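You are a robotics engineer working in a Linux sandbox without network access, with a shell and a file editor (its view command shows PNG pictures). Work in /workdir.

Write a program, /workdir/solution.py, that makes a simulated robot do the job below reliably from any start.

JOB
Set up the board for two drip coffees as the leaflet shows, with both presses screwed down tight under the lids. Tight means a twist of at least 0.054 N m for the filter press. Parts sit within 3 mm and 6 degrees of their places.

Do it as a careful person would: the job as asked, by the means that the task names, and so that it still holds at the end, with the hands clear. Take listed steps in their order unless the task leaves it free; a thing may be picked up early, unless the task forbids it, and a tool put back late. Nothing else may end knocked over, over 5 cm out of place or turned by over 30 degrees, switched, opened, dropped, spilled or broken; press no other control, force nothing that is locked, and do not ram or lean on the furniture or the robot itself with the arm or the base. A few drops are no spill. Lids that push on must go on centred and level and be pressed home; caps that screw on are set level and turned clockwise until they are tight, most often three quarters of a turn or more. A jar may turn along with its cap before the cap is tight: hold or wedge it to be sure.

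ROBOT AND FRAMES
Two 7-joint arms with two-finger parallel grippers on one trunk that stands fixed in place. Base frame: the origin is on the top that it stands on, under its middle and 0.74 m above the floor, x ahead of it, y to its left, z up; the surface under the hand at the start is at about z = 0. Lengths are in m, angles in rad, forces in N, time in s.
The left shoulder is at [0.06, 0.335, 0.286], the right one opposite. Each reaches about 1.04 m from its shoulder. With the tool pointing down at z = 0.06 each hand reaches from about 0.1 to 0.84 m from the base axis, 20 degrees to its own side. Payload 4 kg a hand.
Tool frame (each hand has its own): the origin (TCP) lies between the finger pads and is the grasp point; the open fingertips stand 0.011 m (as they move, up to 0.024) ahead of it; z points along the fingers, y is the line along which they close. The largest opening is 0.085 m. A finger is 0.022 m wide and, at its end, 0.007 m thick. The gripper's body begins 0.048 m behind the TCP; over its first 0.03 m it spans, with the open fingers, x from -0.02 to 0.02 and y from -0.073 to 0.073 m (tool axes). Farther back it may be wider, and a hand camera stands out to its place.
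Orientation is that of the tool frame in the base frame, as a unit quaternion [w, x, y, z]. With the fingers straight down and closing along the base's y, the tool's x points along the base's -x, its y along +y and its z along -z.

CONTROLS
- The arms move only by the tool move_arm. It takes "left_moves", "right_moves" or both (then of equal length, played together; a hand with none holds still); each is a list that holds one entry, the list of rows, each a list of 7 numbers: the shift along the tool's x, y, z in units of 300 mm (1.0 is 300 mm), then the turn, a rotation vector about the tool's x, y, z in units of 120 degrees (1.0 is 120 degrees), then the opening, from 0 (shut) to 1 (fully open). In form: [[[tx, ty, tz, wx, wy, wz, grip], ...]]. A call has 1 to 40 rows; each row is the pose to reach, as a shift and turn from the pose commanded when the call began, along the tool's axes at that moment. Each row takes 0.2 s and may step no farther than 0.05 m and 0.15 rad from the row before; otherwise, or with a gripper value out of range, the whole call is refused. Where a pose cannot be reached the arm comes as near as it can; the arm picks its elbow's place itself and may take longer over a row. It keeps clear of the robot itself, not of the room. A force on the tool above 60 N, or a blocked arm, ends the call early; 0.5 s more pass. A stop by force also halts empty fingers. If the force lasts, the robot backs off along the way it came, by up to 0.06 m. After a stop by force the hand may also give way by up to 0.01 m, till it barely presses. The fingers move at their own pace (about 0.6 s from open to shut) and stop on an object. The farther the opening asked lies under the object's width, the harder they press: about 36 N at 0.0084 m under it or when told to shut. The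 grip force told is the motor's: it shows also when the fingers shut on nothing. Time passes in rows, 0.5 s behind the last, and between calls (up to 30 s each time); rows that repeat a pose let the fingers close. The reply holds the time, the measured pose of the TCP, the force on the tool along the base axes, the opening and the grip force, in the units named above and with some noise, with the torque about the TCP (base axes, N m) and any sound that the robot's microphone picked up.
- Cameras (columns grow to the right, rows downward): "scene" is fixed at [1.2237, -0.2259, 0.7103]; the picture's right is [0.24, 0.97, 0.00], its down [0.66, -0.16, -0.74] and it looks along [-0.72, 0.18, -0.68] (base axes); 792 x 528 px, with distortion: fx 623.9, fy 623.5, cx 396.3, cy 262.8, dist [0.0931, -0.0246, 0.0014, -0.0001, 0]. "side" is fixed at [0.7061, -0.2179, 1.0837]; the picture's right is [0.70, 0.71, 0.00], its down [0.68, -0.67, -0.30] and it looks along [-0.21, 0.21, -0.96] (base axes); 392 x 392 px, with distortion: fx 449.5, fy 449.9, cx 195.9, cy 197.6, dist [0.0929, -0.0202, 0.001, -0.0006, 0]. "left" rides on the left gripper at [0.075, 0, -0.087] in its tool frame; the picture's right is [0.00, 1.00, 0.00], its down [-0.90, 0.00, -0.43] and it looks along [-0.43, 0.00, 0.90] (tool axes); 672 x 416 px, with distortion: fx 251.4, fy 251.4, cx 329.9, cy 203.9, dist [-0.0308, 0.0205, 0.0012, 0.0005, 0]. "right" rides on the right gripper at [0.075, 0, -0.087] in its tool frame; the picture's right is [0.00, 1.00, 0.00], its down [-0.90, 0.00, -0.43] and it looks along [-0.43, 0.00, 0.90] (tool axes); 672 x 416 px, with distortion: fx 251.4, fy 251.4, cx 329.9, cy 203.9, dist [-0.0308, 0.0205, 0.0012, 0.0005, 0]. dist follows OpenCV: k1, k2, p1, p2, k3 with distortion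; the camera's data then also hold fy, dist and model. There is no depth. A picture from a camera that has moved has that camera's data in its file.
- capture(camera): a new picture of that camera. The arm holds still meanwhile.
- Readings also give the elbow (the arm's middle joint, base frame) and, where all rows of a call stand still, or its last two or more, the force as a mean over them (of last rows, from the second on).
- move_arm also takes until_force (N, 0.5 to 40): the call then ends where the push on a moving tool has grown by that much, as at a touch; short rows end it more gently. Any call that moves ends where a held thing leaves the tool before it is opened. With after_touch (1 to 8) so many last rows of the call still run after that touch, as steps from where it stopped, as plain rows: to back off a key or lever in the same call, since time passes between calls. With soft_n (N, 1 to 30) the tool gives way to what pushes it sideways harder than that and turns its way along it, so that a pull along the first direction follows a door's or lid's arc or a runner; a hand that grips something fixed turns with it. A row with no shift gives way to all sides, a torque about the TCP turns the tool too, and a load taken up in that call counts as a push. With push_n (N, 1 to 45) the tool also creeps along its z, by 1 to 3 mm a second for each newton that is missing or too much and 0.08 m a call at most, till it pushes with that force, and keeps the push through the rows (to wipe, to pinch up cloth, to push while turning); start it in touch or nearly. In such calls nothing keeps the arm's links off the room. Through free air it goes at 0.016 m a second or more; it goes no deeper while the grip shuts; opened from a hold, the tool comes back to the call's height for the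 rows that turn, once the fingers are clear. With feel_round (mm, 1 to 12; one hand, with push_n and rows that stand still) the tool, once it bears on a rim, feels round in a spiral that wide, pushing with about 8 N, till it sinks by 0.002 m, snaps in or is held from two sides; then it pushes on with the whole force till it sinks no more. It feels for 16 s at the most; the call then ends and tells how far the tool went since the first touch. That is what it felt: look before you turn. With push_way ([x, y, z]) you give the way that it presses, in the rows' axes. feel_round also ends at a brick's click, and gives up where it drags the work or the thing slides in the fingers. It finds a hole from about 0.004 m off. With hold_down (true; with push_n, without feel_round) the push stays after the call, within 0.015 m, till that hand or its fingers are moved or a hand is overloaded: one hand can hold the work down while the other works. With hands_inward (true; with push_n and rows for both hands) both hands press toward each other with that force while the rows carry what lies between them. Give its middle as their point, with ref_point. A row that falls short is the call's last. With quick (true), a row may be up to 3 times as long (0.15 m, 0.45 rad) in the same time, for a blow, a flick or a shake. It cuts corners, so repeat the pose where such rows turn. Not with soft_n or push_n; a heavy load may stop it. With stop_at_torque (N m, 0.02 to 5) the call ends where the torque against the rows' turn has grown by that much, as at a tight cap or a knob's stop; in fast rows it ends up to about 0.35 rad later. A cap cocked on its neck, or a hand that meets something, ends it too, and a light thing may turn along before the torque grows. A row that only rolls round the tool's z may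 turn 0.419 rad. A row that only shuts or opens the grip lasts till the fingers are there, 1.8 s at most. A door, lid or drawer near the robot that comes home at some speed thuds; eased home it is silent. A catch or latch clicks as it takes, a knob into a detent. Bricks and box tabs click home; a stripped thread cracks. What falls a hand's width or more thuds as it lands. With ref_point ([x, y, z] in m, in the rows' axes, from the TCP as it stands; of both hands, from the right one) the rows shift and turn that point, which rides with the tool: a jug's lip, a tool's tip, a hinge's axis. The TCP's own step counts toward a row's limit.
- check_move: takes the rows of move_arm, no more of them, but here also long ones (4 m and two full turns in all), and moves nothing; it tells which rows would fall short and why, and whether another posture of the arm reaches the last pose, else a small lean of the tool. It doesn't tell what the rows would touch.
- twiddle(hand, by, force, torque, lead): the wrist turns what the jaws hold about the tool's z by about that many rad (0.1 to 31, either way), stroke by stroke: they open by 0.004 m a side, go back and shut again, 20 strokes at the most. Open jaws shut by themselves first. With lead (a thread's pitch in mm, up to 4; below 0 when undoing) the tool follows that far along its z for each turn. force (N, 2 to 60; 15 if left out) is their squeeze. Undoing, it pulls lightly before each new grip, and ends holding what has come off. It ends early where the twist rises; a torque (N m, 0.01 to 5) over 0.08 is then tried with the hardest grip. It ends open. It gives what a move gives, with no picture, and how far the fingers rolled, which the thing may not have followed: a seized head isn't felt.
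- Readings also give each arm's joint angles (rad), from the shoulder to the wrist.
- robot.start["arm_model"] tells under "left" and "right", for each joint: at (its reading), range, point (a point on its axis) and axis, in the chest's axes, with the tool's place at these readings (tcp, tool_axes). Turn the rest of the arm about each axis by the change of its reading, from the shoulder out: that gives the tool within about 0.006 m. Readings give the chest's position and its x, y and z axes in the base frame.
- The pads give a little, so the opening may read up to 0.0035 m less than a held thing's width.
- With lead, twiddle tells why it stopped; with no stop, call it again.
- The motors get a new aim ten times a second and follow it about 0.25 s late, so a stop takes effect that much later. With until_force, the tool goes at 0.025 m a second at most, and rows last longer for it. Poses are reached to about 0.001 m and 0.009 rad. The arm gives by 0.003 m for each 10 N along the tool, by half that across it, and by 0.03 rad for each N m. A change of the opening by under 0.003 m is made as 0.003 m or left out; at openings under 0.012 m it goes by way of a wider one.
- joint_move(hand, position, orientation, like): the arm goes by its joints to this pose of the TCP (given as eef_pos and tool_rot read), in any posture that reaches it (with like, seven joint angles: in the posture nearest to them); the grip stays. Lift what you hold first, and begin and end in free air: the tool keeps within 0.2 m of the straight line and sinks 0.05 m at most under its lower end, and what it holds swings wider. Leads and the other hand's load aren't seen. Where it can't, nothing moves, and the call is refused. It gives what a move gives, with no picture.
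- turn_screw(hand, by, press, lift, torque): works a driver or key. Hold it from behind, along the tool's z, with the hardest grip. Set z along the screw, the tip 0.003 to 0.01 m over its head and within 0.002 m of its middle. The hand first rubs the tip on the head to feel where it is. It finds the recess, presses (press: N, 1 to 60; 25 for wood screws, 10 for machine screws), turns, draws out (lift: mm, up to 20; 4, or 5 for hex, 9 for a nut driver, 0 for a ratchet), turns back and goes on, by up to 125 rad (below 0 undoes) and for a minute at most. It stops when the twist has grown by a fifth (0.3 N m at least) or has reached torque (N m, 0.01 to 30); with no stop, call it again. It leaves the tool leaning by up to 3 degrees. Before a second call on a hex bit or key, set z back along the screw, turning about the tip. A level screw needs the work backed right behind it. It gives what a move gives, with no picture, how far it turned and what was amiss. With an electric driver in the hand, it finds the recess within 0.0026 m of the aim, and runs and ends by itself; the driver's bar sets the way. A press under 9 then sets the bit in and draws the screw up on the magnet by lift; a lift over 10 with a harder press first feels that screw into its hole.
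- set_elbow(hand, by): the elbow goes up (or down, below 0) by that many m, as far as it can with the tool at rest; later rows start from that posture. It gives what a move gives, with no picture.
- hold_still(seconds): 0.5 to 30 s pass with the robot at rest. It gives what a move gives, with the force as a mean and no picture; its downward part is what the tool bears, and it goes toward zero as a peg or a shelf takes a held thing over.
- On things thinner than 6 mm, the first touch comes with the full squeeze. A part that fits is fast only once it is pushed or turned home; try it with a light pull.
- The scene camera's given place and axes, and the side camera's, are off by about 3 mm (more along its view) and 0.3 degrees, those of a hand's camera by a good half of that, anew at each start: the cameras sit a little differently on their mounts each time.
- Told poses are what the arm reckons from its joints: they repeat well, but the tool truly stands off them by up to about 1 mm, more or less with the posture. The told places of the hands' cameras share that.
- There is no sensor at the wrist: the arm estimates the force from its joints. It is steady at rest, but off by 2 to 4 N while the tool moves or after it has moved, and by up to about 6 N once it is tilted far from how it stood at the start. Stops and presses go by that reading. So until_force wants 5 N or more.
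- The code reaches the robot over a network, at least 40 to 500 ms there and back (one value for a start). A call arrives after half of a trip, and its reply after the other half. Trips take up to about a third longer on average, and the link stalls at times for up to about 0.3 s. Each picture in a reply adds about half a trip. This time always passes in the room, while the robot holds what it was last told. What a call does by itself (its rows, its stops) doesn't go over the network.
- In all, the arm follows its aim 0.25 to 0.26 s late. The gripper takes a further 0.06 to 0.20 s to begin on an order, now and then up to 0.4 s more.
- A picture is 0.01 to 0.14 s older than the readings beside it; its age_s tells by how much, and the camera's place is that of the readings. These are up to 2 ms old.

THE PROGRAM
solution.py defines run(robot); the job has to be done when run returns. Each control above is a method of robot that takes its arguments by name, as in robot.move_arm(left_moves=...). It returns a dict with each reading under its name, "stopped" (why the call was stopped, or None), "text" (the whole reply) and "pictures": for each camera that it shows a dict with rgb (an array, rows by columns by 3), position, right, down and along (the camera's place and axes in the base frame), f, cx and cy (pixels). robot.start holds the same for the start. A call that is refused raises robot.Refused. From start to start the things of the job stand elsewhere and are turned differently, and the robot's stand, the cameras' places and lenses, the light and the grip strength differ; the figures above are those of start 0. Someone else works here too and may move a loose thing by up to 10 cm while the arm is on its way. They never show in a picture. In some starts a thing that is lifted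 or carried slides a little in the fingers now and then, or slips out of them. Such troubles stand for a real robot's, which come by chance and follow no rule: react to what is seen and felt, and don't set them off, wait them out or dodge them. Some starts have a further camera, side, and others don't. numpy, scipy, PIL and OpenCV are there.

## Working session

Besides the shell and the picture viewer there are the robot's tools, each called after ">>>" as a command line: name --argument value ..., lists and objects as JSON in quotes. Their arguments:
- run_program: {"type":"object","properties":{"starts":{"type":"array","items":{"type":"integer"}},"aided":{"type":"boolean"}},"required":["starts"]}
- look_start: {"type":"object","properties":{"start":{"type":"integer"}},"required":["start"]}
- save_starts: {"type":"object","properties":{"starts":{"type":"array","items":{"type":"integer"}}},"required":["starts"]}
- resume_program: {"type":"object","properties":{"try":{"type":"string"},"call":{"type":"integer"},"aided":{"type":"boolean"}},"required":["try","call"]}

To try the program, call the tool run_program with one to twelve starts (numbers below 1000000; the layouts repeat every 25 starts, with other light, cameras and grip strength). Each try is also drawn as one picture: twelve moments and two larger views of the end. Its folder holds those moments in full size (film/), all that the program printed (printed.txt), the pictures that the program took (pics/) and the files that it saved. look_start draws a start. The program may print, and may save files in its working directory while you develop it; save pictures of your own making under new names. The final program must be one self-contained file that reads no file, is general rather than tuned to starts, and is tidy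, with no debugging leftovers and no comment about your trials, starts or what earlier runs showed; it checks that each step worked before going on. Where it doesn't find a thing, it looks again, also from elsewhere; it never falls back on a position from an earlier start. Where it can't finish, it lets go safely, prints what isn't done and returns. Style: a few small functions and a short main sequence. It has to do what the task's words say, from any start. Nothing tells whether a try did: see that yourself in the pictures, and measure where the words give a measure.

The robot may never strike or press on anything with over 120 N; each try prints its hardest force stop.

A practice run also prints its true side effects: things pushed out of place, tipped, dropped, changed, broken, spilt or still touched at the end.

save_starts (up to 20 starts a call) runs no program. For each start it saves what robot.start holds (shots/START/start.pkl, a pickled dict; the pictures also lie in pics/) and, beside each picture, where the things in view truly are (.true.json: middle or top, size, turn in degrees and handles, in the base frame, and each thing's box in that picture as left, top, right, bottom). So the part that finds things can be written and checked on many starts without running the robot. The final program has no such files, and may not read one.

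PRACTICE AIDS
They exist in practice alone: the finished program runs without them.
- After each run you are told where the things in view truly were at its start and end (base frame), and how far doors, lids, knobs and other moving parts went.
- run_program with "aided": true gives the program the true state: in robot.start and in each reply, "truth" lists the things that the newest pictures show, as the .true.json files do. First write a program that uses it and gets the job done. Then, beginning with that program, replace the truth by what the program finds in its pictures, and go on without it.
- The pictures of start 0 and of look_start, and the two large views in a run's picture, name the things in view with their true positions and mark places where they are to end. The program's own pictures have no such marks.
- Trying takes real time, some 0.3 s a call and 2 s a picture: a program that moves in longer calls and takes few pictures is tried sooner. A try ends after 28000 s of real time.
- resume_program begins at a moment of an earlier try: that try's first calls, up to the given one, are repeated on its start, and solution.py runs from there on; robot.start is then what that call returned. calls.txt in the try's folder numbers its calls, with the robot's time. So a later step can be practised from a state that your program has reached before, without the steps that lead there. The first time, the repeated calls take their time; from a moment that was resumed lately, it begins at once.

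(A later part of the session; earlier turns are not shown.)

```bash
cd /workdir; cat dev/p0_head.py dev/p1_geom.py dev/p2_vision.py
```

```text
"""Set up the board for two drip coffees: tin, glasses, plates, chambers, presses, lids.

A pose is [x, y, z, heading, tilt]: the fingers close level and across the heading, the
hand camera stands out along it, and the tool leans from the vertical towards it by tilt.
Lengths are in m and angles in rad.
"""
from collections import namedtuple
from contextlib import suppress
from dataclasses import dataclass, field, replace
from functools import cached_property

import cv2
import numpy as np
from scipy.optimize import least_squares
from scipy.spatial.transform import Rotation

# width: between the pads; tips: lowest fingertip height over the part's foot; seat: height
# of its foot once assembled; match: least ring score from afar; shade: range of its top's log
# brightness against the table; rings: (radius, height) of the edges that show from above.
Kind = namedtuple("Kind", "radius height width tips seat match shade rings")
KINDS = {
    "tin": Kind(0.024, 0.046, 0.048, 0.026, 0.012, 0.77, (-0.15, 2), [(0.024, 0.046)]),
    "glass": Kind(0.029, 0.072, 0.057, 0.046, 0.012, 0.66, (-0.3, 0.35), [(0.0274, 0.072)]),
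    "plate": Kind(0.038, 0.018, 0.058, 0.009, 0.078, 0.63, (-0.4, 2), [(0.0382, 0.008), (0.0278, 0.0175)]),
    "chamber": Kind(0.037, 0.055, 0.051, 0.035, 0.086, 0.75, (-4, -0.55), [(0.0243, 0.055)]),
    "press": Kind(0.022, 0.045, 0.016, 0.035, 0.1075, 0.56, (-0.3, 2), [(0.0222, 0.002), (0.007, 0.045)]),
    "lid": Kind(0.028, 0.033, 0.015, 0.023, 0.136, 0.6, (-1.2, 0.05), [(0.0282, 0.007), (0.007, 0.033)]),
}
# A part that has fallen over is gripped across the circle at the height waist. lean: of its axis
# from upright; turn: enough of that for it to settle on its foot; rings, sides: its edges.
Fall = namedtuple("Fall", "radius height width waist lean turn match rings sides")
FALLS = {
    "glass": Fall(0.047, 0.058, 0.0545, 0.04, 1.5, 1.35, 0.25, [(0.0225, 0), (0.022, 0.007), (0.028, 0.0725)],
                  [(0.0232, 0.004, 0.0282, 0.066)]),
    "press": Fall(0.045, 0.042, 0.0444, 0.001, 1.885, 1.35, 0.4, [(0.0215, 0.001), (0.005, 0.046)],
                  [(0.0045, 0.012, 0.0045, 0.029), (0.0073, 0.036, 0.0073, 0.043)]),
    "lid": Fall(0.029, 0.045, 0.0564, 0.007, 2.25, 1.5, 0.45, [(0.02, 0), (0.0286, 0.007)], []),
}
STEPS = [("tin", 0)] + [(name, slot) for name in list(KINDS)[1:] for slot in (-1, 1)]
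BOARD = np.array([0.135, 0.05, 0.02])      # half length, half width, top
PITCH = 0.085                              # from recess to recess
RECESS = [(0.0253, 0)]                     # its edge, as a ring
LEAFLET = np.array([0.21, 0.097, 0.265])   # half length, half depth, top
SLOPE = np.radians(60)                     # of the leaflet's sheet
HANDLE_AXIS, HANDLE_TOP = 0.041, 0.047     # over the chamber's foot
KNOB_TOP = 0.149                           # of a press that is screwed down
THREAD = 8 * np.pi                         # turn of a press from its first bite to its stop
LEAD = 0.001                               # its way down in one full turn

SHOULDERS = {"left": np.array([0.06, 0.33, 0.286]), "right": np.array([0.06, -0.33, 0.286])}
UPPER_ARM, FOREARM, HAND = 0.4208, 0.3143, 0.3095
SPAN = (0.255, 0.728)                      # from shoulder to wrist
JOINT_LIMITS = np.array([(-2.8, -0.18, 0.28, -2.9, -1.95, -2.95), (2.8, 2.0, 2.5, 2.9, 1.95, 2.95)])
EASY_ROLLS = [1.35, 2.65]                  # of forearm and hand, for poses to work in
JOINT_SENSES = {"left": [-1, 1, 1, 1, 1, 1], "right": [1, 1, 1, -1, 1, -1]}
STIFFNESS = 2000                           # N/m along the tool
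FULL_OPENING = 0.085
LENS, SIGHT = np.array([0.075, 0, -0.087]), np.array([-0.43, 0, 0.9])   # hand camera, tool frame
HOVER = 0.09
ASIDE = 0.06                               # the hand draws back so far to look straight down
PAST_WAIST = 0.008                         # the fingertips reach so far past a fallen part's axis
RIM_GRIP = 0.1675                          # TCP height on a press's knob, fingertips over the rim
TILTS = np.radians([0, 10, 20, 30, 38, 45, 51, 57, -10, -20, -30])
TILT_LIMITS = np.radians([-42, 56])
UP = np.array([0, 0, 1.0, 0, 0])
TURN = np.array([0, 0, 0, 1.0, 0])
# The robot's post, pole and arm columns as upright cylinders: x, y, z, radius, half height.
TRUNK = ([(0, 0, 0, 0.055, 0.09), (0.045, 0, 0, 0.035, 0.09), (-0.06, 0, 0, 0.04, 0.09)]
         + [(0.018 - 0.23 * z, 0, z, 0.024, 0.03) for z in np.arange(0.11, 0.8, 0.06)]
         + [(x, y, 0, 0.06, 0.36) for x, y, _ in SHOULDERS.values()])
CHANCE = np.random.default_rng(0)
Sighting = namedtuple("Sighting", "name foot weight eye")


class Trouble(Exception):
    """A step did not work out."""


@dataclass(eq=False)
class Part:
    name: str
    foot: np.ndarray                       # of a fallen part: the point under its waist
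    yaw: float = 0.0                       # of a chamber's handles, or towards a fallen part's foot
    fallen: bool = False
    slot: int = None                       # the recess it is assembled in, if any
    turned: float = 0.0                    # how far a press has been screwed in
    strained: float = 0.0                  # how far it has taken its chamber along under a hard push

    @property
    def kind(self):
        return (FALLS if self.fallen else KINDS)[self.name]


# ---------------------------------------------------------------- geometry

def wrap(angle, period=2 * np.pi):
    return (angle + period / 2) % period - period / 2


def direction(angle):
    return np.stack([np.cos(angle), np.sin(angle), np.zeros_like(angle)], -1)


def on_table(place, points):
    """Points given in the frame [x, y, yaw] of a thing on the table, in the base frame."""
    place, points = np.asarray(place, float)[..., None, :], np.asarray(points, float)
    along, across = direction(place[..., 2]), direction(place[..., 2] + np.pi / 2)
    return place * [1, 1, 0] + points[:, :1] * along + points[:, 1:2] * across + points * [0, 0, 1]


def tool_axes(poses):
    """The tool's x, y and z as the columns of a matrix for each pose."""
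    ahead, tilt, up = direction(poses[..., 3]), poses[..., 4:5], UP[:3]
    x, z = ahead * np.cos(tilt) + up * np.sin(tilt), ahead * np.sin(tilt) - up * np.cos(tilt)
    return np.stack([x, np.cross(z, x), z], -1)


def backed_off(poses, by):
    out = np.array(poses, float)
    out[..., :3] -= by * tool_axes(out)[..., 2]
    return out


def finger_lead(opening):
    """How far the fingertips stand ahead of the TCP."""
    return np.sqrt(0.057 ** 2 - ((opening - 0.0118) / 2) ** 2) - 0.0327


def to_polar(side, poses):
    """Azimuth, radius and height of the wrist from the shoulder, relative heading, tilt."""
    x, y, z = np.moveaxis(backed_off(poses, HAND)[..., :3] - SHOULDERS[side], -1, 0)
    azimuth = np.arctan2(y, x)
    return np.stack([azimuth, np.hypot(x, y), z, wrap(poses[..., 3] - azimuth), poses[..., 4]], -1)


def from_polar(side, polar):
    azimuth, radius, z, turn, tilt = np.moveaxis(np.asarray(polar, float), -1, 0)
    x, y, shoulder_z = SHOULDERS[side]
    wrist = [x + radius * np.cos(azimuth), y + radius * np.sin(azimuth), shoulder_z + z]
    return backed_off(np.stack(wrist + [azimuth + turn, tilt], -1), -HAND)


def within_span(polar):
    """Polar poses with the radius cut to what the arm spans without leaning backwards."""
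    polar = np.array(polar)
    z = polar[:, 2]
    near, far, upright = np.sqrt(np.maximum(
        [(SPAN[0] + 0.001) ** 2 - z ** 2, (SPAN[1] - 0.001) ** 2 - z ** 2, FOREARM ** 2 - (z - 0.415) ** 2], 0))
    polar[:, 1] = np.clip(polar[:, 1], np.maximum(near, upright - 0.07), far)
    return polar


def detours(ends):
    """Ways between two polar poses, as the height to rise to and poses to pass; plain ones first."""
    for radius in (None, 0.4, 0.3, 0.2):
        for height in (0.18, 0.24, 0.3, 0.36, 0.42):
            level = height + HAND - SHOULDERS["left"][2]
            yield height, [(azimuth, radius, level, turn, 0) for azimuth, _, _, turn, _ in ends if radius]
    for swerve in CHANCE.normal(size=(60, 2, 5)) * [0.3, 0.1, 0.07, 0.4, 0.2]:
        yield 0.14, ends + swerve + UP * 0.15


def posture(side, poses, roll=0.0):
    """Joint angles for poses, with the elbow up and the forearm's roll near the given one.

    The third joint stays at zero and is left out.
    """
    azimuth, radius, z = to_polar(side, poses)[:, :3].T
    cosine = (radius ** 2 + z ** 2 - UPPER_ARM ** 2 - FOREARM ** 2) / (2 * UPPER_ARM * FOREARM)
    elbow = np.arccos(np.clip(cosine, -1, 1))
    shoulder = np.arctan2(radius, z) - np.arctan2(FOREARM * np.sin(elbow), UPPER_ARM + FOREARM * np.cos(elbow))
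    forearm = Rotation.from_euler("ZY", np.c_[azimuth, shoulder + elbow])
    wrist = (forearm.inv() * Rotation.from_matrix(tool_axes(poses) * [-1, -1, 1])).as_euler("ZYZ")
    flipped = abs(wrap(wrist[:, 0] - roll)) > np.pi / 2
    wrist[flipped] = wrap(wrist[flipped] * [1, -1, 1] + [np.pi, 0, np.pi])
    return np.c_[azimuth, shoulder, elbow, wrist]


def limbs(side, joints):
    """Elbow, wrist, TCP and the tool's axes for joint angles."""
    upper_arm = Rotation.from_euler("ZY", joints[:, :2])
    forearm = upper_arm * Rotation.from_euler("Y", joints[:, 2:3])
    axes = (forearm * Rotation.from_euler("ZYZ", joints[:, 3:])).as_matrix() * [-1, -1, 1]
    elbow = SHOULDERS[side] + upper_arm.apply([0, 0, UPPER_ARM])
    wrist = elbow + forearm.apply([0, 0, FOREARM])
    return elbow, wrist, wrist + HAND * axes[:, :, 2], axes


def hand_balls(opening):
    """Balls (x, y, z, radius) in the tool frame that cover fingers, links, body and camera."""
    tip, pad, link = finger_lead(opening), opening / 2 + 0.006, 0.042 + 0.27 * opening
    balls = [(x, s * pad, tip - z, 0.008)
             for s in (-1, 1) for x in (-0.005, 0.005) for z in (0.008, 0.022)]
    balls += [(0, s * (pad + 0.004), tip - 0.04, 0.016) for s in (-1, 1)]
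    balls += [(0, s * (link - 0.005), z, 0.021) for s in (-1, 1) for z in (-0.05, -0.075)]
    balls += [(0, 0, -0.075, 0.03), (0.07, 0, -0.1, 0.026), (-0.035, 0, -0.1, 0.028)]
    balls += [(0.055, y, -0.15, 0.028) for y in (-0.028, 0.028)]
    balls += [(0, 0, z, 0.05) for z in np.linspace(-0.125, -HAND, 4)]
    return np.array(balls)


def arm_balls(side, joints, balls):
    """Centres and radii in the base frame of the hand's balls, followed by the arm's."""
    elbow, wrist, tcp, axes = limbs(side, joints)
    hand = tcp[:, None] + balls[:, :3] @ axes.transpose(0, 2, 1)
    links = [SHOULDERS[side] + t * (elbow - SHOULDERS[side]) for t in (0.55, 0.7, 0.85, 1)]
    links += [elbow + t * (wrist - elbow) for t in (0.25, 0.5, 0.75)]
    return np.hstack([hand, np.stack(links, 1)]), np.r_[balls[:, 3], [0.05] * len(links)]


def faces(place, normals, offsets):
    """The planes of a convex block that stands at [x, y, yaw], as rows of normal and offset."""
    normals = on_table([0, 0, place[2]], normals)
    return np.c_[normals, offsets + normals[:, :2] @ place[:2]]


def grasp_poses(part, foot, headings, tilt, tips):
    """Poses that hold a part standing at foot, with the lowest finger corner at tips."""
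    poses = np.stack(np.broadcast_arrays(*foot, headings, tilt), -1).astype(float)
    axes = tool_axes(poses)
    corner = 0.011 * np.clip(poses[..., 4:5] / 0.8, -1, 1)
    poses[..., :3] += corner * axes[..., 0] - finger_lead(part.kind.width) * axes[..., 2]
    poses[..., 2] += tips + (0.011 - abs(corner[..., 0])) * abs(np.sin(poses[..., 4]))
    return poses


def tip_height(part, headings):
    """A chamber is held above its handles unless they point along the fingers' gap."""
    if part.name != "chamber":
        return np.full(np.shape(headings), part.kind.tips)
    return np.where(abs(wrap(headings - part.yaw, np.pi)) < 0.45, part.kind.tips, HANDLE_TOP)


# ---------------------------------------------------------------- seeing

class View:
    """A picture as log brightness and redness, with its camera moved by a known error."""

    def __init__(self, picture, mount=np.zeros(6)):
        self.picture = picture
        axes = np.array([picture["right"], picture["down"], picture["along"]]).T
        self.position = picture["position"] + axes @ mount[:3]
        self.axes = axes @ Rotation.from_rotvec(mount[3:]).as_matrix()

    @cached_property
    def image(self):
        red, green, blue = cv2.split(np.log(np.float32(self.picture["rgb"]) + 12))
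        return cv2.merge([(red + green + blue) / 3, red - green])

    def pixels(self, points):
        x, y, z = np.moveaxis((points - self.position) @ self.axes, -1, 0)
        x, y = x / np.maximum(z, 1e-3), y / np.maximum(z, 1e-3)
        camera, r = self.picture, np.minimum(x * x + y * y, 2.6)
        k1, k2, p1, p2, k3 = camera.get("dist", np.zeros(5))
        scale = 1 + r * (k1 + r * (k2 + r * k3)) + 2 * np.clip(p1 * y + p2 * x, -0.1, 0.1)
        return np.stack([camera["cx"] + camera["f"] * (x * scale + p2 * r),
                         camera["cy"] + camera.get("fy", camera["f"]) * (y * scale + p1 * r)], -1)

    def plan(self, points):
        """The picture at a grid of points; NaN where it doesn't show them."""
        return cv2.remap(self.image, np.float32(self.pixels(points)), None, cv2.INTER_LINEAR,
                         borderValue=(np.nan, np.nan))


def grid(centre, reach, step):
    """A level square of points; x grows with the column and y with the row."""
    marks = step * np.arange(-round(reach / step), round(reach / step) + 1)
    return np.stack(np.broadcast_arrays(marks, marks[:, None], 0), -1) + centre


def frame(left, right, low, high, gap):
    """Pairs of points along a rectangle's sides: those within it, then those around it."""
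    pairs = []
    for inset in (gap, -gap):
        pairs.append([(x, y) for x in np.linspace(left, right, 7)[1:-1] for y in (low + inset, high - inset)]
                     + [(x, y) for y in np.linspace(low, high, 5)[1:-1] for x in (left + inset, right - inset)])
    return np.array(pairs)


def board_outline(gap):
    x, y, z = BOARD
    return np.insert(frame(-x, x, -y, y, gap), 2, z, axis=2)


def leaflet_outline(gap):
    """The pale sheet against the room, and against the dark plan view printed on it."""
    sheet = np.hstack([frame(-LEAFLET[0], LEAFLET[0], 0, 0.3, min(gap, 0.012)),
                       frame(0.01, 0.193, 0.013, 0.079, min(gap, 0.007))[::-1]])
    sheet[1, :16] = frame(-LEAFLET[0], LEAFLET[0], 0, 0.3, gap)[1]
    return sheet @ [(1, 0, 0), (0, np.cos(SLOPE), np.sin(SLOPE))] + [0, -LEAFLET[1], 0.003]


def search(views, outline, channels):
    """The place [x, y, yaw] where an outline stands out most in brightness and redness."""
    places = np.mgrid[0:1:0.025, -0.6:0.6:0.025, -np.pi:np.pi:np.pi / 12].reshape(3, -1).T
    steps = np.mgrid[-1:2, -1:2, -5:6:5].reshape(3, -1).T
    for gap in 0.03 * 0.7 ** np.arange(7):
        points = np.float32(on_table(places, outline(gap).reshape(-1, 3)))
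        score = 0
        for view in views:
            seen = np.vstack([view.plan(part) for part in np.array_split(points, 4)]) @ channels
            score += np.nan_to_num(np.clip(np.subtract(*np.hsplit(seen, 2)), -1, 1)).mean(1)
        best = places[np.argsort(-score)[:600]]
        places = np.unique((best[:, None] + steps * gap / 3).reshape(-1, 3), axis=0)
    return best[0]


def find_leaflet(views):
    return search(views, leaflet_outline, np.float32([2.5, 2.5]))


def find_board(views):
    return search(views, board_outline, np.float32([0, 1.6]))


def edge_field(image, pixel):
    """Edges as vectors at twice their normal's angle, up to 1 long; pixel: the picture's, in cells."""
    image = cv2.GaussianBlur(image * np.float32([1, 2]), (0, 0), 0.6 * pixel)
    down, right = np.nan_to_num(np.gradient(image, axis=(0, 1))) * pixel
    edges = ((right + 1j * down) ** 2).sum(-1) / ((right ** 2 + down ** 2).sum(-1) + 0.03 ** 2)
    return np.float32(np.dstack([edges.real, edges.imag]))


def ring_map(view, rings, centre, reach, step):
    """For a thing at each point of a grid: how well edges run along its rings, up to 1."""
    maps = []
    for radius, height in rings:
        margin, point = round(radius / step) + 4, centre + [0, 0, height]
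        pixel = max(step, np.linalg.norm(point - view.position) / view.picture["f"])
        edges = edge_field(view.plan(grid(point, (round(reach / step) + margin) * step, step)), pixel / step)
        spokes = grid(0, margin * step, step) @ [1, 1j, 0]
        band = np.exp(-0.5 * ((abs(spokes) - radius) / (0.9 * pixel)) ** 2)
        kernel = band * np.exp(2j * np.angle(spokes)) / band.sum()
        maps.append(cv2.matchTemplate(edges, np.float32(np.dstack([kernel.real, kernel.imag])), cv2.TM_CCORR))
    return np.average(maps, 0, np.sqrt(rings)[:, 0])


def centred(view, ring, foot):
    """The place near foot about which the picture of a ring is most alike all the way round."""
    radii = ring[0] + np.linspace(-0.0018, 0.0018, 13)
    spokes = radii[:, None, None] * direction(np.linspace(0, 2 * np.pi, 90, endpoint=False)) + [0, 0, ring[1]]
    for reach in (0.0024, 0.0005):
        feet = grid(foot, reach, reach / 5).reshape(-1, 3)
        plans = view.plan(feet[:, None] + spokes.reshape(-1, 3)).reshape(len(feet), len(radii), -1, 2)
        slopes = np.nan_to_num(np.tanh((plans[:, 2:] - plans[:, :-2]) * [5, 10]))
        foot = feet[(slopes.mean(2) ** 2).sum((1, 2)).argmax()]
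    return foot


def locate(view, rings, guess, reach):
    """The foot of the thing with these rings within reach of the guess; None if it isn't there."""
    scores = ring_map(view, rings, guess, reach, 0.001)
    LAST.append(scores.max())
    if scores.max() > 0.5:
        return centred(view, rings[0], grid(guess, reach, 0.001).reshape(-1, 3)[scores.argmax()])
LAST=[]


def handle_yaw(view, foot):
    """The direction in which a chamber's two dark handles stand out from it."""
    yaws = np.arange(0, np.pi, 0.005)
    spokes = direction(yaws[:, None, None] + [[0], [np.pi]])
    axis = foot + spokes * np.linspace(0.029, 0.036, 8)[:, None] + [0, 0, HANDLE_AXIS]
    across = np.cross(spokes, axis - view.position)
    across /= np.linalg.norm(across, axis=-1, keepdims=True)
    outer, inner = (np.array([view.plan((axis + side * across).reshape(len(yaws), -1, 3))[..., 0]
                              for side in (-offset, offset)]) for offset in (0.005, 0.003))
    edges = np.nan_to_num(np.tanh(2 * (outer - inner))).reshape(2, len(yaws), 2, -1).mean(-1)
    return yaws[(edges.min(0) + edges.mean(0)).sum(-1).argmax()]


def sight(view, part, reach):
    """Note where the part stands in the view."""
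    foot = locate(view, part.kind.rings, part.foot, reach)
    if foot is None:
        raise Trouble(f"a {part.name} is not where it was")
    part.foot = foot
    if part.name == "chamber":
        part.yaw = handle_yaw(view, foot)


def sight_seat(view, table, slot):
    """The middle of what takes the next part in a slot: the recess, or the rim on top."""
    if rim := table.rim(slot):
        sight(view, rim, 0.02)
        return rim.foot * [1, 1, 0]
    seen = locate(view, RECESS, table.recess(slot) + [0, 0, BOARD[2]], 0.02)
    if seen is None:
        raise Trouble("the board is not where it was")
    return seen * [1, 1, 0]


def sightings(view):
    """All that looks like a loose part in one view, by its rings and the colour of its top."""
    centre = view.position - view.axes[:, 2] * view.position[2] / view.axes[2, 2]
    points = grid(centre, 0.4, 0.002)
    for name, kind in KINDS.items():
        scores = ring_map(view, kind.rings, centre, 0.4, 0.002)
        peaks = (scores > kind.match) & (scores == cv2.dilate(scores, np.ones((15, 15))))
        radius, height = kind.rings[-1]
        for foot, score in zip(points[peaks], scores[peaks]):
            top, around = (np.nanmedian(view.plan(grid(foot + [0, 0, z], reach, reach / 5)), (0, 1))
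                           for reach, z in ((0.55 * radius, height), (0.08, 0)))
            shade, redness = top - around
            if kind.shade[0] < shade < kind.shade[1] and redness < (0.12 if name == "glass" else 0.42):
                yield Sighting(name, foot, score - kind.match + 0.1, view.position)


def add_parts(table, seen):
    """Give the table the parts that it lacks, first those that most sightings agree on."""
    while seen := [s for s in seen if table.lacks(s.name) and table.could_show(s)]:
        groups = [[o for o in seen if o.name == s.name and np.linalg.norm(o.foot - s.foot) < 0.01] for s in seen]
        best = max(groups, key=lambda group: sum(s.weight for s in group))
        table.parts.append(Part(best[0].name, np.mean([s.foot for s in best], 0) * [1, 1, 0]))
        table.parts[-1].support=sum(s.weight for s in best)


def odd_spots(views, table):
    """Spots clear of all known things that look less green than their surroundings, plainest first."""
    spots, walls = on_table(table.leaflet, np.mgrid[-0.7:0.7:0.008, -0.65:0:0.008, 0:1].reshape(3, -1).T), table.walls()
    spots = spots[(table.gap(spots, 0.02) > 0) & (spots @ walls[:, :3].T < walls[:, 3]).all(1)]
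    circle = direction(np.linspace(0, 2 * np.pi, 12, endpoint=False))
    inner, outer = (np.array([view.plan(spots[:, None] + radius * circle + [0, 0, 0.02])[..., 1] for view in views])
                    for radius in (0.008, 0.05))
    redness = np.ma.median(np.ma.masked_invalid(inner.mean(-1) - np.sort(outer)[..., 8]), 0).filled(0)
    spots = spots[np.argsort(-redness)]
    for _ in range(8):
        yield spots[0]
        spots = spots[np.linalg.norm(spots - spots[0], axis=1) > 0.05]


def fallen_edges(fall, places, eye):
    """Lines along the edges of a part that lies with its waist at x, y and its foot towards yaw."""
    lines = [direction(np.linspace(0, 2 * np.pi, 17)) * radius + [0, 0, height] for radius, height in fall.rings]
    lines += [np.linspace((s * r0, 0, h0), (s * r1, 0, h1), 17) for r0, h0, r1, h1 in fall.sides for s in (-1, 1)]
    waist = places * [1, 1, 0] + [0, 0, fall.width / 2 * np.sin(fall.lean)]
    axis = np.cos(fall.lean) * UP[:3] - np.sin(fall.lean) * direction(places[:, 2])
    across = np.cross(axis, waist - eye)
    across /= np.linalg.norm(across, axis=1, keepdims=True)
    axes = np.stack([across, np.cross(axis, across), axis], 1)
    return (waist - fall.waist * axis)[:, None, None] + np.array(lines) @ axes[:, None]


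def edge_match(view, lines, blur):
    """How well the picture's edges run along each line, up to 1."""
    edges = cv2.GaussianBlur(edge_field(view.image, 1), (0, 0), blur)
    pixels = np.float32(view.pixels(lines))
    pieces = np.diff(pixels, axis=2) @ [1, 1j] + 1e-6
    middles = (pixels[:, :, 1:] + pixels[:, :, :-1]).reshape(len(lines), -1, 2) / 2
    seen = (cv2.remap(edges, middles, None, cv2.INTER_LINEAR) @ [1, 1j]).reshape(pieces.shape)
    return -(seen * pieces.conj() ** 2 / abs(pieces)).real.sum(-1) / abs(pieces).sum(-1)


def find_fallen(views, name, spot):
    """The best fit of a fallen part near a spot in close views, and by how much it beats the bar."""
    fall, yaws = FALLS[name], np.arange(0, 2 * np.pi, np.pi / 12)[:, None, None]
    places = (grid(spot, 0.024, 0.006) + direction(yaws) * (KINDS[name].height / 2 - fall.waist)
              + yaws[..., None] * UP[:3])
    steps = np.mgrid[-1:2, -1:2, -30:31:30].reshape(3, -1).T
    for gap in 0.006 * 0.7 ** np.arange(5):
        places = np.unique(places.reshape(-1, 3), axis=0)
        matches = np.mean([edge_match(view, fallen_edges(fall, places, view.position), 500 * gap)
                           for view in views], 0)
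        scores = 0.7 * matches.mean(1) + 0.3 * matches.min(1)
        best = places[np.argsort(-scores)[:150]]
        places = best[:, None] + steps * gap / 3
    print("fallen", name, spot.round(3), best[0].round(3), scores.max().round(2), matches[scores.argmax()].round(2))
    return scores.max() - fall.match, Part(name, best[0] * [1, 1, 0], best[0, 2], fallen=True)


def fit_mount(pictures, board):
    """The hand camera's error and the board's place that explain the recesses in the pictures."""
    recesses = np.array([(slot * PITCH, 0, BOARD[2]) for slot in (-1, 0, 1)])

    def misses(values, marks):
        pixels = [View(picture, values[:6]).pixels(on_table(values[6:], recess[None])) - pixel
                  for picture, recess, pixel in marks]
        return np.r_[np.ravel(pixels) / 0.4, values[:6] / [0.002, 0.002, 0.004, 0.003, 0.003, 0.003]]

    values = np.r_[np.zeros(6), board]
    for reach in (0.02, 0.004, 0.003):
        marks = [(view.picture, recess, view.pixels(seen))
                 for view in (View(picture, values[:6]) for picture in pictures)
                 for recess, guess in zip(recesses, on_table(values[6:], recesses))
                 if (seen := locate(view, RECESS, guess, reach)) is not None]
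        if len(marks) < 10:
            raise Trouble("the board's recesses are not in sight")
        values = least_squares(misses, values, args=(marks,), loss="soft_l1", x_scale=0.001).x
    print("marks", len(marks), np.abs(misses(values, marks)).mean().round(2), (values[:6] * 1000).round(1))
    return values[:6], values[6:]
```

```bash
cd /workdir; cat dev/p3_arm.py
```

```text
# ---------------------------------------------------------------- the table and the arms

@dataclass
class Table:
    """Where things stand, as last seen. Board and leaflet are placed by [x, y, yaw]."""
    leaflet: np.ndarray
    board: np.ndarray
    free_points: list
    parts: list = field(default_factory=list)

    def recess(self, slot):
        return on_table(self.board, [(slot * PITCH, 0, 0)])[0]

    def stack(self, slot):
        return sorted((p for p in self.parts if p.slot == slot), key=lambda p: p.kind.seat)

    def rim(self, slot):
        """The topmost part in a slot, but for a press, which sits inside its chamber."""
        return next((p for p in self.stack(slot)[::-1] if p.name != "press"), None)

    def top(self, slot):
        rim = self.rim(slot)
        return rim.foot[2] + rim.kind.height if rim else BOARD[2]

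    def loose(self, name=None):
        return [p for p in self.parts if p.slot is None and name in (None, p.name)]

    def lacks(self, name):
        return sum(p.name == name for p in self.parts) < sum(step[0] == name for step in STEPS)

    def could_show(self, sighting):
        """Whether a part has room there, and nothing known lies in the line of sight."""
        top = sighting.foot + [0, 0, KINDS[sighting.name].rings[0][1]]
        sight_line = top + np.linspace(-top[2], 0.4, 60)[:, None] * (sighting.eye - top) / (sighting.eye - top)[2]
        back_wall = self.walls()[2]
        return (self.gap(sighting.foot, 0.015) > 0 and self.gap(sight_line, 0).min() > -0.005
                and back_wall[:3] @ sighting.foot < back_wall[3])

    def move_board(self, place):
        """Note a new place for the board and all on it; its ends keep their nearest sense."""
        turn = wrap(place[2] - self.board[2], np.pi)
        self.board = np.r_[place[:2], self.board[2] + turn]
        for part in self.parts:
            if part.slot is not None:
                part.foot[:2], part.yaw = self.recess(part.slot)[:2], part.yaw + turn

    def blocks(self):
        """The board and the wedge of the leaflet, each as its planes."""
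        sides = [(1, 0, 0), (-1, 0, 0), (0, 1, 0)]
        slope = (0, -np.sin(SLOPE), np.cos(SLOPE))
        reach = [*LEAFLET[[0, 0, 1, 2]], LEAFLET[1] * np.sin(SLOPE) + 0.002]
        return [faces(self.board, sides + [(0, -1, 0), (0, 0, 1)], BOARD[[0, 0, 1, 1, 2]]),
                faces(self.leaflet, sides + [(0, 0, 1), slope], reach)]

    def walls(self):
        """Where walls may be: behind the leaflet, and past the outermost things at both ends."""
        along = (np.array(self.free_points) - self.leaflet * [1, 1, 0]) @ direction(self.leaflet[2])
        ends = [max(along.max(), LEAFLET[0]) + 0.125, max(-along.min(), LEAFLET[0]) + 0.125]
        return faces(self.leaflet, [(1, 0, 0), (-1, 0, 0), (0, 1, 0)], ends + [0.13])

    def gap(self, centres, radii, more=(), skip=None):
        """The gap between each ball and the nearest thing, but for parts that stand at skip."""
        parts = [p for p in self.parts if skip is None or np.hypot(*(p.foot - skip)[:2]) > 0.02]
        posts = np.array(TRUNK + list(more) + [(*p.foot, p.kind.radius, p.kind.height) for p in parts])
        x, y, z = np.moveaxis(centres[..., None, :] - posts[:, :3], -1, 0)
        gap = np.maximum(np.hypot(x, y) - posts[:, 3], abs(z) - posts[:, 4]).min(-1)
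        for planes in self.blocks():
            gap = np.minimum(gap, (centres @ planes[:, :3].T - planes[:, 3]).max(-1))
        return gap - radii


class Arm:
    """One arm: its moves, its grip and its camera. The other arm rests while it works."""

    def __init__(self, robot, side, table):
        self.robot, self.side, self.table = robot, side, table
        self.reply = robot.start
        self.aim = self.pose()             # the pose last commanded, which rows start from
        self.opening = FULL_OPENING
        self.other = self.rest_pose = self.load = None
        self.resting = False
        self.load_offset = np.zeros(3)     # the held part's foot in the tool frame
        self.load_tilt = 0.0               # the tool's tilt at which that part is upright
        self.mount = np.zeros(6)           # the camera's error: shift and turn in its own axes

    def reading(self, name):
        return np.array(self.reply[f"{self.side}_{name}"])

    def pose(self):
        axes = Rotation.from_quat(np.roll(self.reading("tool_rot"), -1)).as_matrix()
        heading = np.arctan2(axes[0, 1], -axes[1, 1])
        return np.r_[self.reading("eef_pos"), heading, np.arctan2(axes[:, 2] @ direction(heading), -axes[2, 2])]

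    def azimuth(self, point):
        x, y = np.moveaxis(np.asarray(point)[..., :2] - SHOULDERS[self.side][:2], -1, 0)
        return np.arctan2(y, x)

    def rows(self, poses):
        axes = tool_axes(self.aim)
        turns = Rotation.from_matrix(axes.T @ tool_axes(poses)).as_rotvec() / np.radians(120)
        grip = np.full(len(poses), self.opening / FULL_OPENING)
        return {f"{self.side}_moves": [np.c_[(poses[:, :3] - self.aim[:3]) @ axes / 0.3, turns, grip].tolist()]}

    def move(self, path, step=0.045, **options):
        """Take the tool straight through one pose or several. Tell whether it got to the end."""
        self.resting = False
        path = np.vstack([self.aim, path])
        path[:, 3] = np.unwrap(path[:, 3])
        change = np.diff(path, axis=0)
        turns = np.linalg.norm(change[:, 3:], axis=1)
        length = np.r_[0, np.maximum(np.linalg.norm(change[:, :3], axis=1) / step, turns / 0.125).cumsum()]
        marks = np.linspace(0, length[-1], int(length[-1]) + 2)[1:]
        poses = np.stack([np.interp(marks, length, column) for column in path.T], 1)
        for part in np.array_split(poses, -(-len(poses) // (40 if turns.sum() < 2.9 else 22))):
            self.reply = self.robot.move_arm(**self.rows(part), **options)
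            if "commanded pose is now the measured one" in self.reply["text"]:
                self.aim = self.pose()
                return False
            if self.reply["stopped"]:
                line = np.linspace(self.aim, part[-1], 1000)
                miss = line - self.pose()
                self.aim = line[(np.linalg.norm(miss[:, :3], axis=1) + 0.02 * abs(wrap(miss[:, 3]))).argmin()]
                return False
            self.aim = part[-1]
        return True

    def go(self, path, **options):
        if not self.move(path, **options):
            raise Trouble(f"the {self.side} arm was stopped on its way")

    def swing(self, joints):
        """Go to a posture by the joints, which keeps the elbow up."""
        _, _, (tcp,), (axes,) = limbs(self.side, joints[None])
        like = np.insert(joints * JOINT_SENSES[self.side], 2, 0)
        orientation = np.roll(Rotation.from_matrix(axes).as_quat(), 1)
        self.reply = self.robot.joint_move(hand=self.side, position=tcp.tolist(),
                                           orientation=orientation.tolist(), like=like.tolist())
        self.aim, self.resting = self.pose(), False
        if self.reply["stopped"]:
            raise Trouble(f"the {self.side} arm was stopped on its way")

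    def grip(self, opening):
        self.opening = opening
        self.reply = self.robot.move_arm(**self.rows(self.aim[None]))

    def holds(self, part):
        return abs(self.reading("gripper_width") - part.kind.width) < (0.01 if part.fallen else 0.003)

    def balls(self):
        if self.load is None:
            return hand_balls(self.opening)
        kind = self.load.kind
        middle = self.load_offset + tool_axes(np.r_[0, 0, 0, 0, self.load_tilt])[2] * kind.height / 2
        return np.vstack([hand_balls(kind.width), [*middle, np.hypot(kind.radius, kind.height / 2)]])

    def room(self, joints, balls, skip=None):
        """The least gap around hand and arm in each posture; negative where it can't be taken."""
        other = []
        if self.other.rest_pose is not None:
            other_joints = posture(self.other.side, self.other.rest_pose[None])
            (centres,), radii = arm_balls(self.other.side, other_joints, hand_balls(FULL_OPENING)[-8:])
            other = np.c_[centres, radii + 0.02, radii + 0.02]
        able = ((joints > JOINT_LIMITS[0]) & (joints < JOINT_LIMITS[1])).all(1)
        room = np.full(len(joints), -1.0)
        if able.any():
            centres, radii = arm_balls(self.side, joints[able], balls)
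            walls = self.table.walls()
            to_walls = (walls[:, 3] - centres[:, :len(balls)] @ walls[:, :3].T).min(-1) - balls[:, 3]
            room[able] = np.c_[self.table.gap(centres, radii, other, skip), to_walls].min(1)
        return room

    def rank(self, ways, costs, balls, skip=None):
        """Those ways (a few poses each) that are free, with their costs, the best first."""
        joints = posture(self.side, ways.reshape(-1, 5))
        room = self.room(joints, balls, skip) * (abs(joints[:, [3, 5]]) < EASY_ROLLS).all(1)
        room = room.reshape(len(ways), -1).min(1)
        costs = costs + 60 * np.maximum(0.02 - room, 0)
        return [(costs[i], ways[i]) for i in np.argsort(costs) if room[i] > 0.004]

    def route(self, goal):
        """Up, round the shoulder and down, as low and as straight as leaves room."""
        ends, balls = np.array([self.aim, goal]), self.balls()
        polar, roll = to_polar(self.side, ends), self.reading("joint angles")[4] * JOINT_SENSES[self.side][3]
        enough = min(0.03, self.room(posture(self.side, ends), balls).min() - 0.003)
        best, best_room = None, min(0.008, enough)
        for height, between in detours(polar):
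            tops = polar + np.maximum(height - ends[:, 2:3], 0) * UP
            up, down = (from_polar(self.side, within_span(np.linspace(*leg, 10)))
                        for leg in zip(polar, tops))
            vias = from_polar(self.side, within_span([tops[0], *between, tops[1]]))
            vias = posture(self.side, vias, roll * np.eye(len(vias))[0])
            sweep = np.linspace(vias[:-1], vias[1:], 30).reshape(-1, 6)
            room = self.room(np.vstack([posture(self.side, np.vstack([up, down])), sweep]), balls).min()
            if room > best_room:
                best, best_room = (up, vias, down[::-1]), room
            if room >= enough:
                break
        return best

    def follow(self, up, vias, down):
        if np.ptp(up, axis=0).max() > 0.004:
            self.go(up)
        for first, last in zip(vias, vias[1:]):
            for joints in np.linspace(first, last, int(np.linalg.norm((last - first)[:5]) / 1.1) + 2)[1:]:
                self.swing(joints)
        self.aim = down[0]
        if np.ptp(down, axis=0).max() > 0:
            self.go(down)

    def hop(self, goal):
        """Go straight to a pose nearby, if the way is free. Tell whether it was."""
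        line = np.linspace(self.aim, goal + TURN * (self.aim[3] + wrap(goal[3] - self.aim[3]) - goal[3]), 16)
        if np.linalg.norm((goal - self.aim)[:3]) > 0.1 or self.room(posture(self.side, line), self.balls()).min() < 0.008:
            return False
        self.go(goal)
        return True

    def travel(self, ranked):
        """Go to the first pose of the best way that can be followed, and return that way."""
        if self.other.rest_pose is not None:
            self.other.rest()
        for _, way in ranked[:12]:
            try:
                if not self.hop(way[0]):
                    if not (route := self.route(way[0])):
                        continue
                    self.follow(*route)
                if not self.robot.check_move(**self.rows(way)).get(f"{self.side} hand would fall short"):
                    return way
            except self.robot.Refused as refusal:
                print("REFUSED", refusal)
        raise Trouble(f"the {self.side} arm finds no way")

    def unfold(self):
        """Turn the camera outwards, so that the wrist can roll either way, and go to rest."""
        position = self.pose()[:3] * [1, 1, 0] + [0, 0, 0.36]
        self.swing(posture(self.side, np.r_[position, self.azimuth(position), 0][None])[0])
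        self.rest()

    def rest(self):
        """Wait high up, clear of the table and of the other arm."""
        if not self.resting:
            poses = from_polar(self.side, [(a, 0.27, 0.58, 0, np.pi / 2) for a in np.linspace(-0.9, 0.9, 13)])
            self.rest_pose = self.travel(self.rank(poses[:, None], abs(wrap(poses[:, 3])), self.balls()))[0]
            self.resting = True
```

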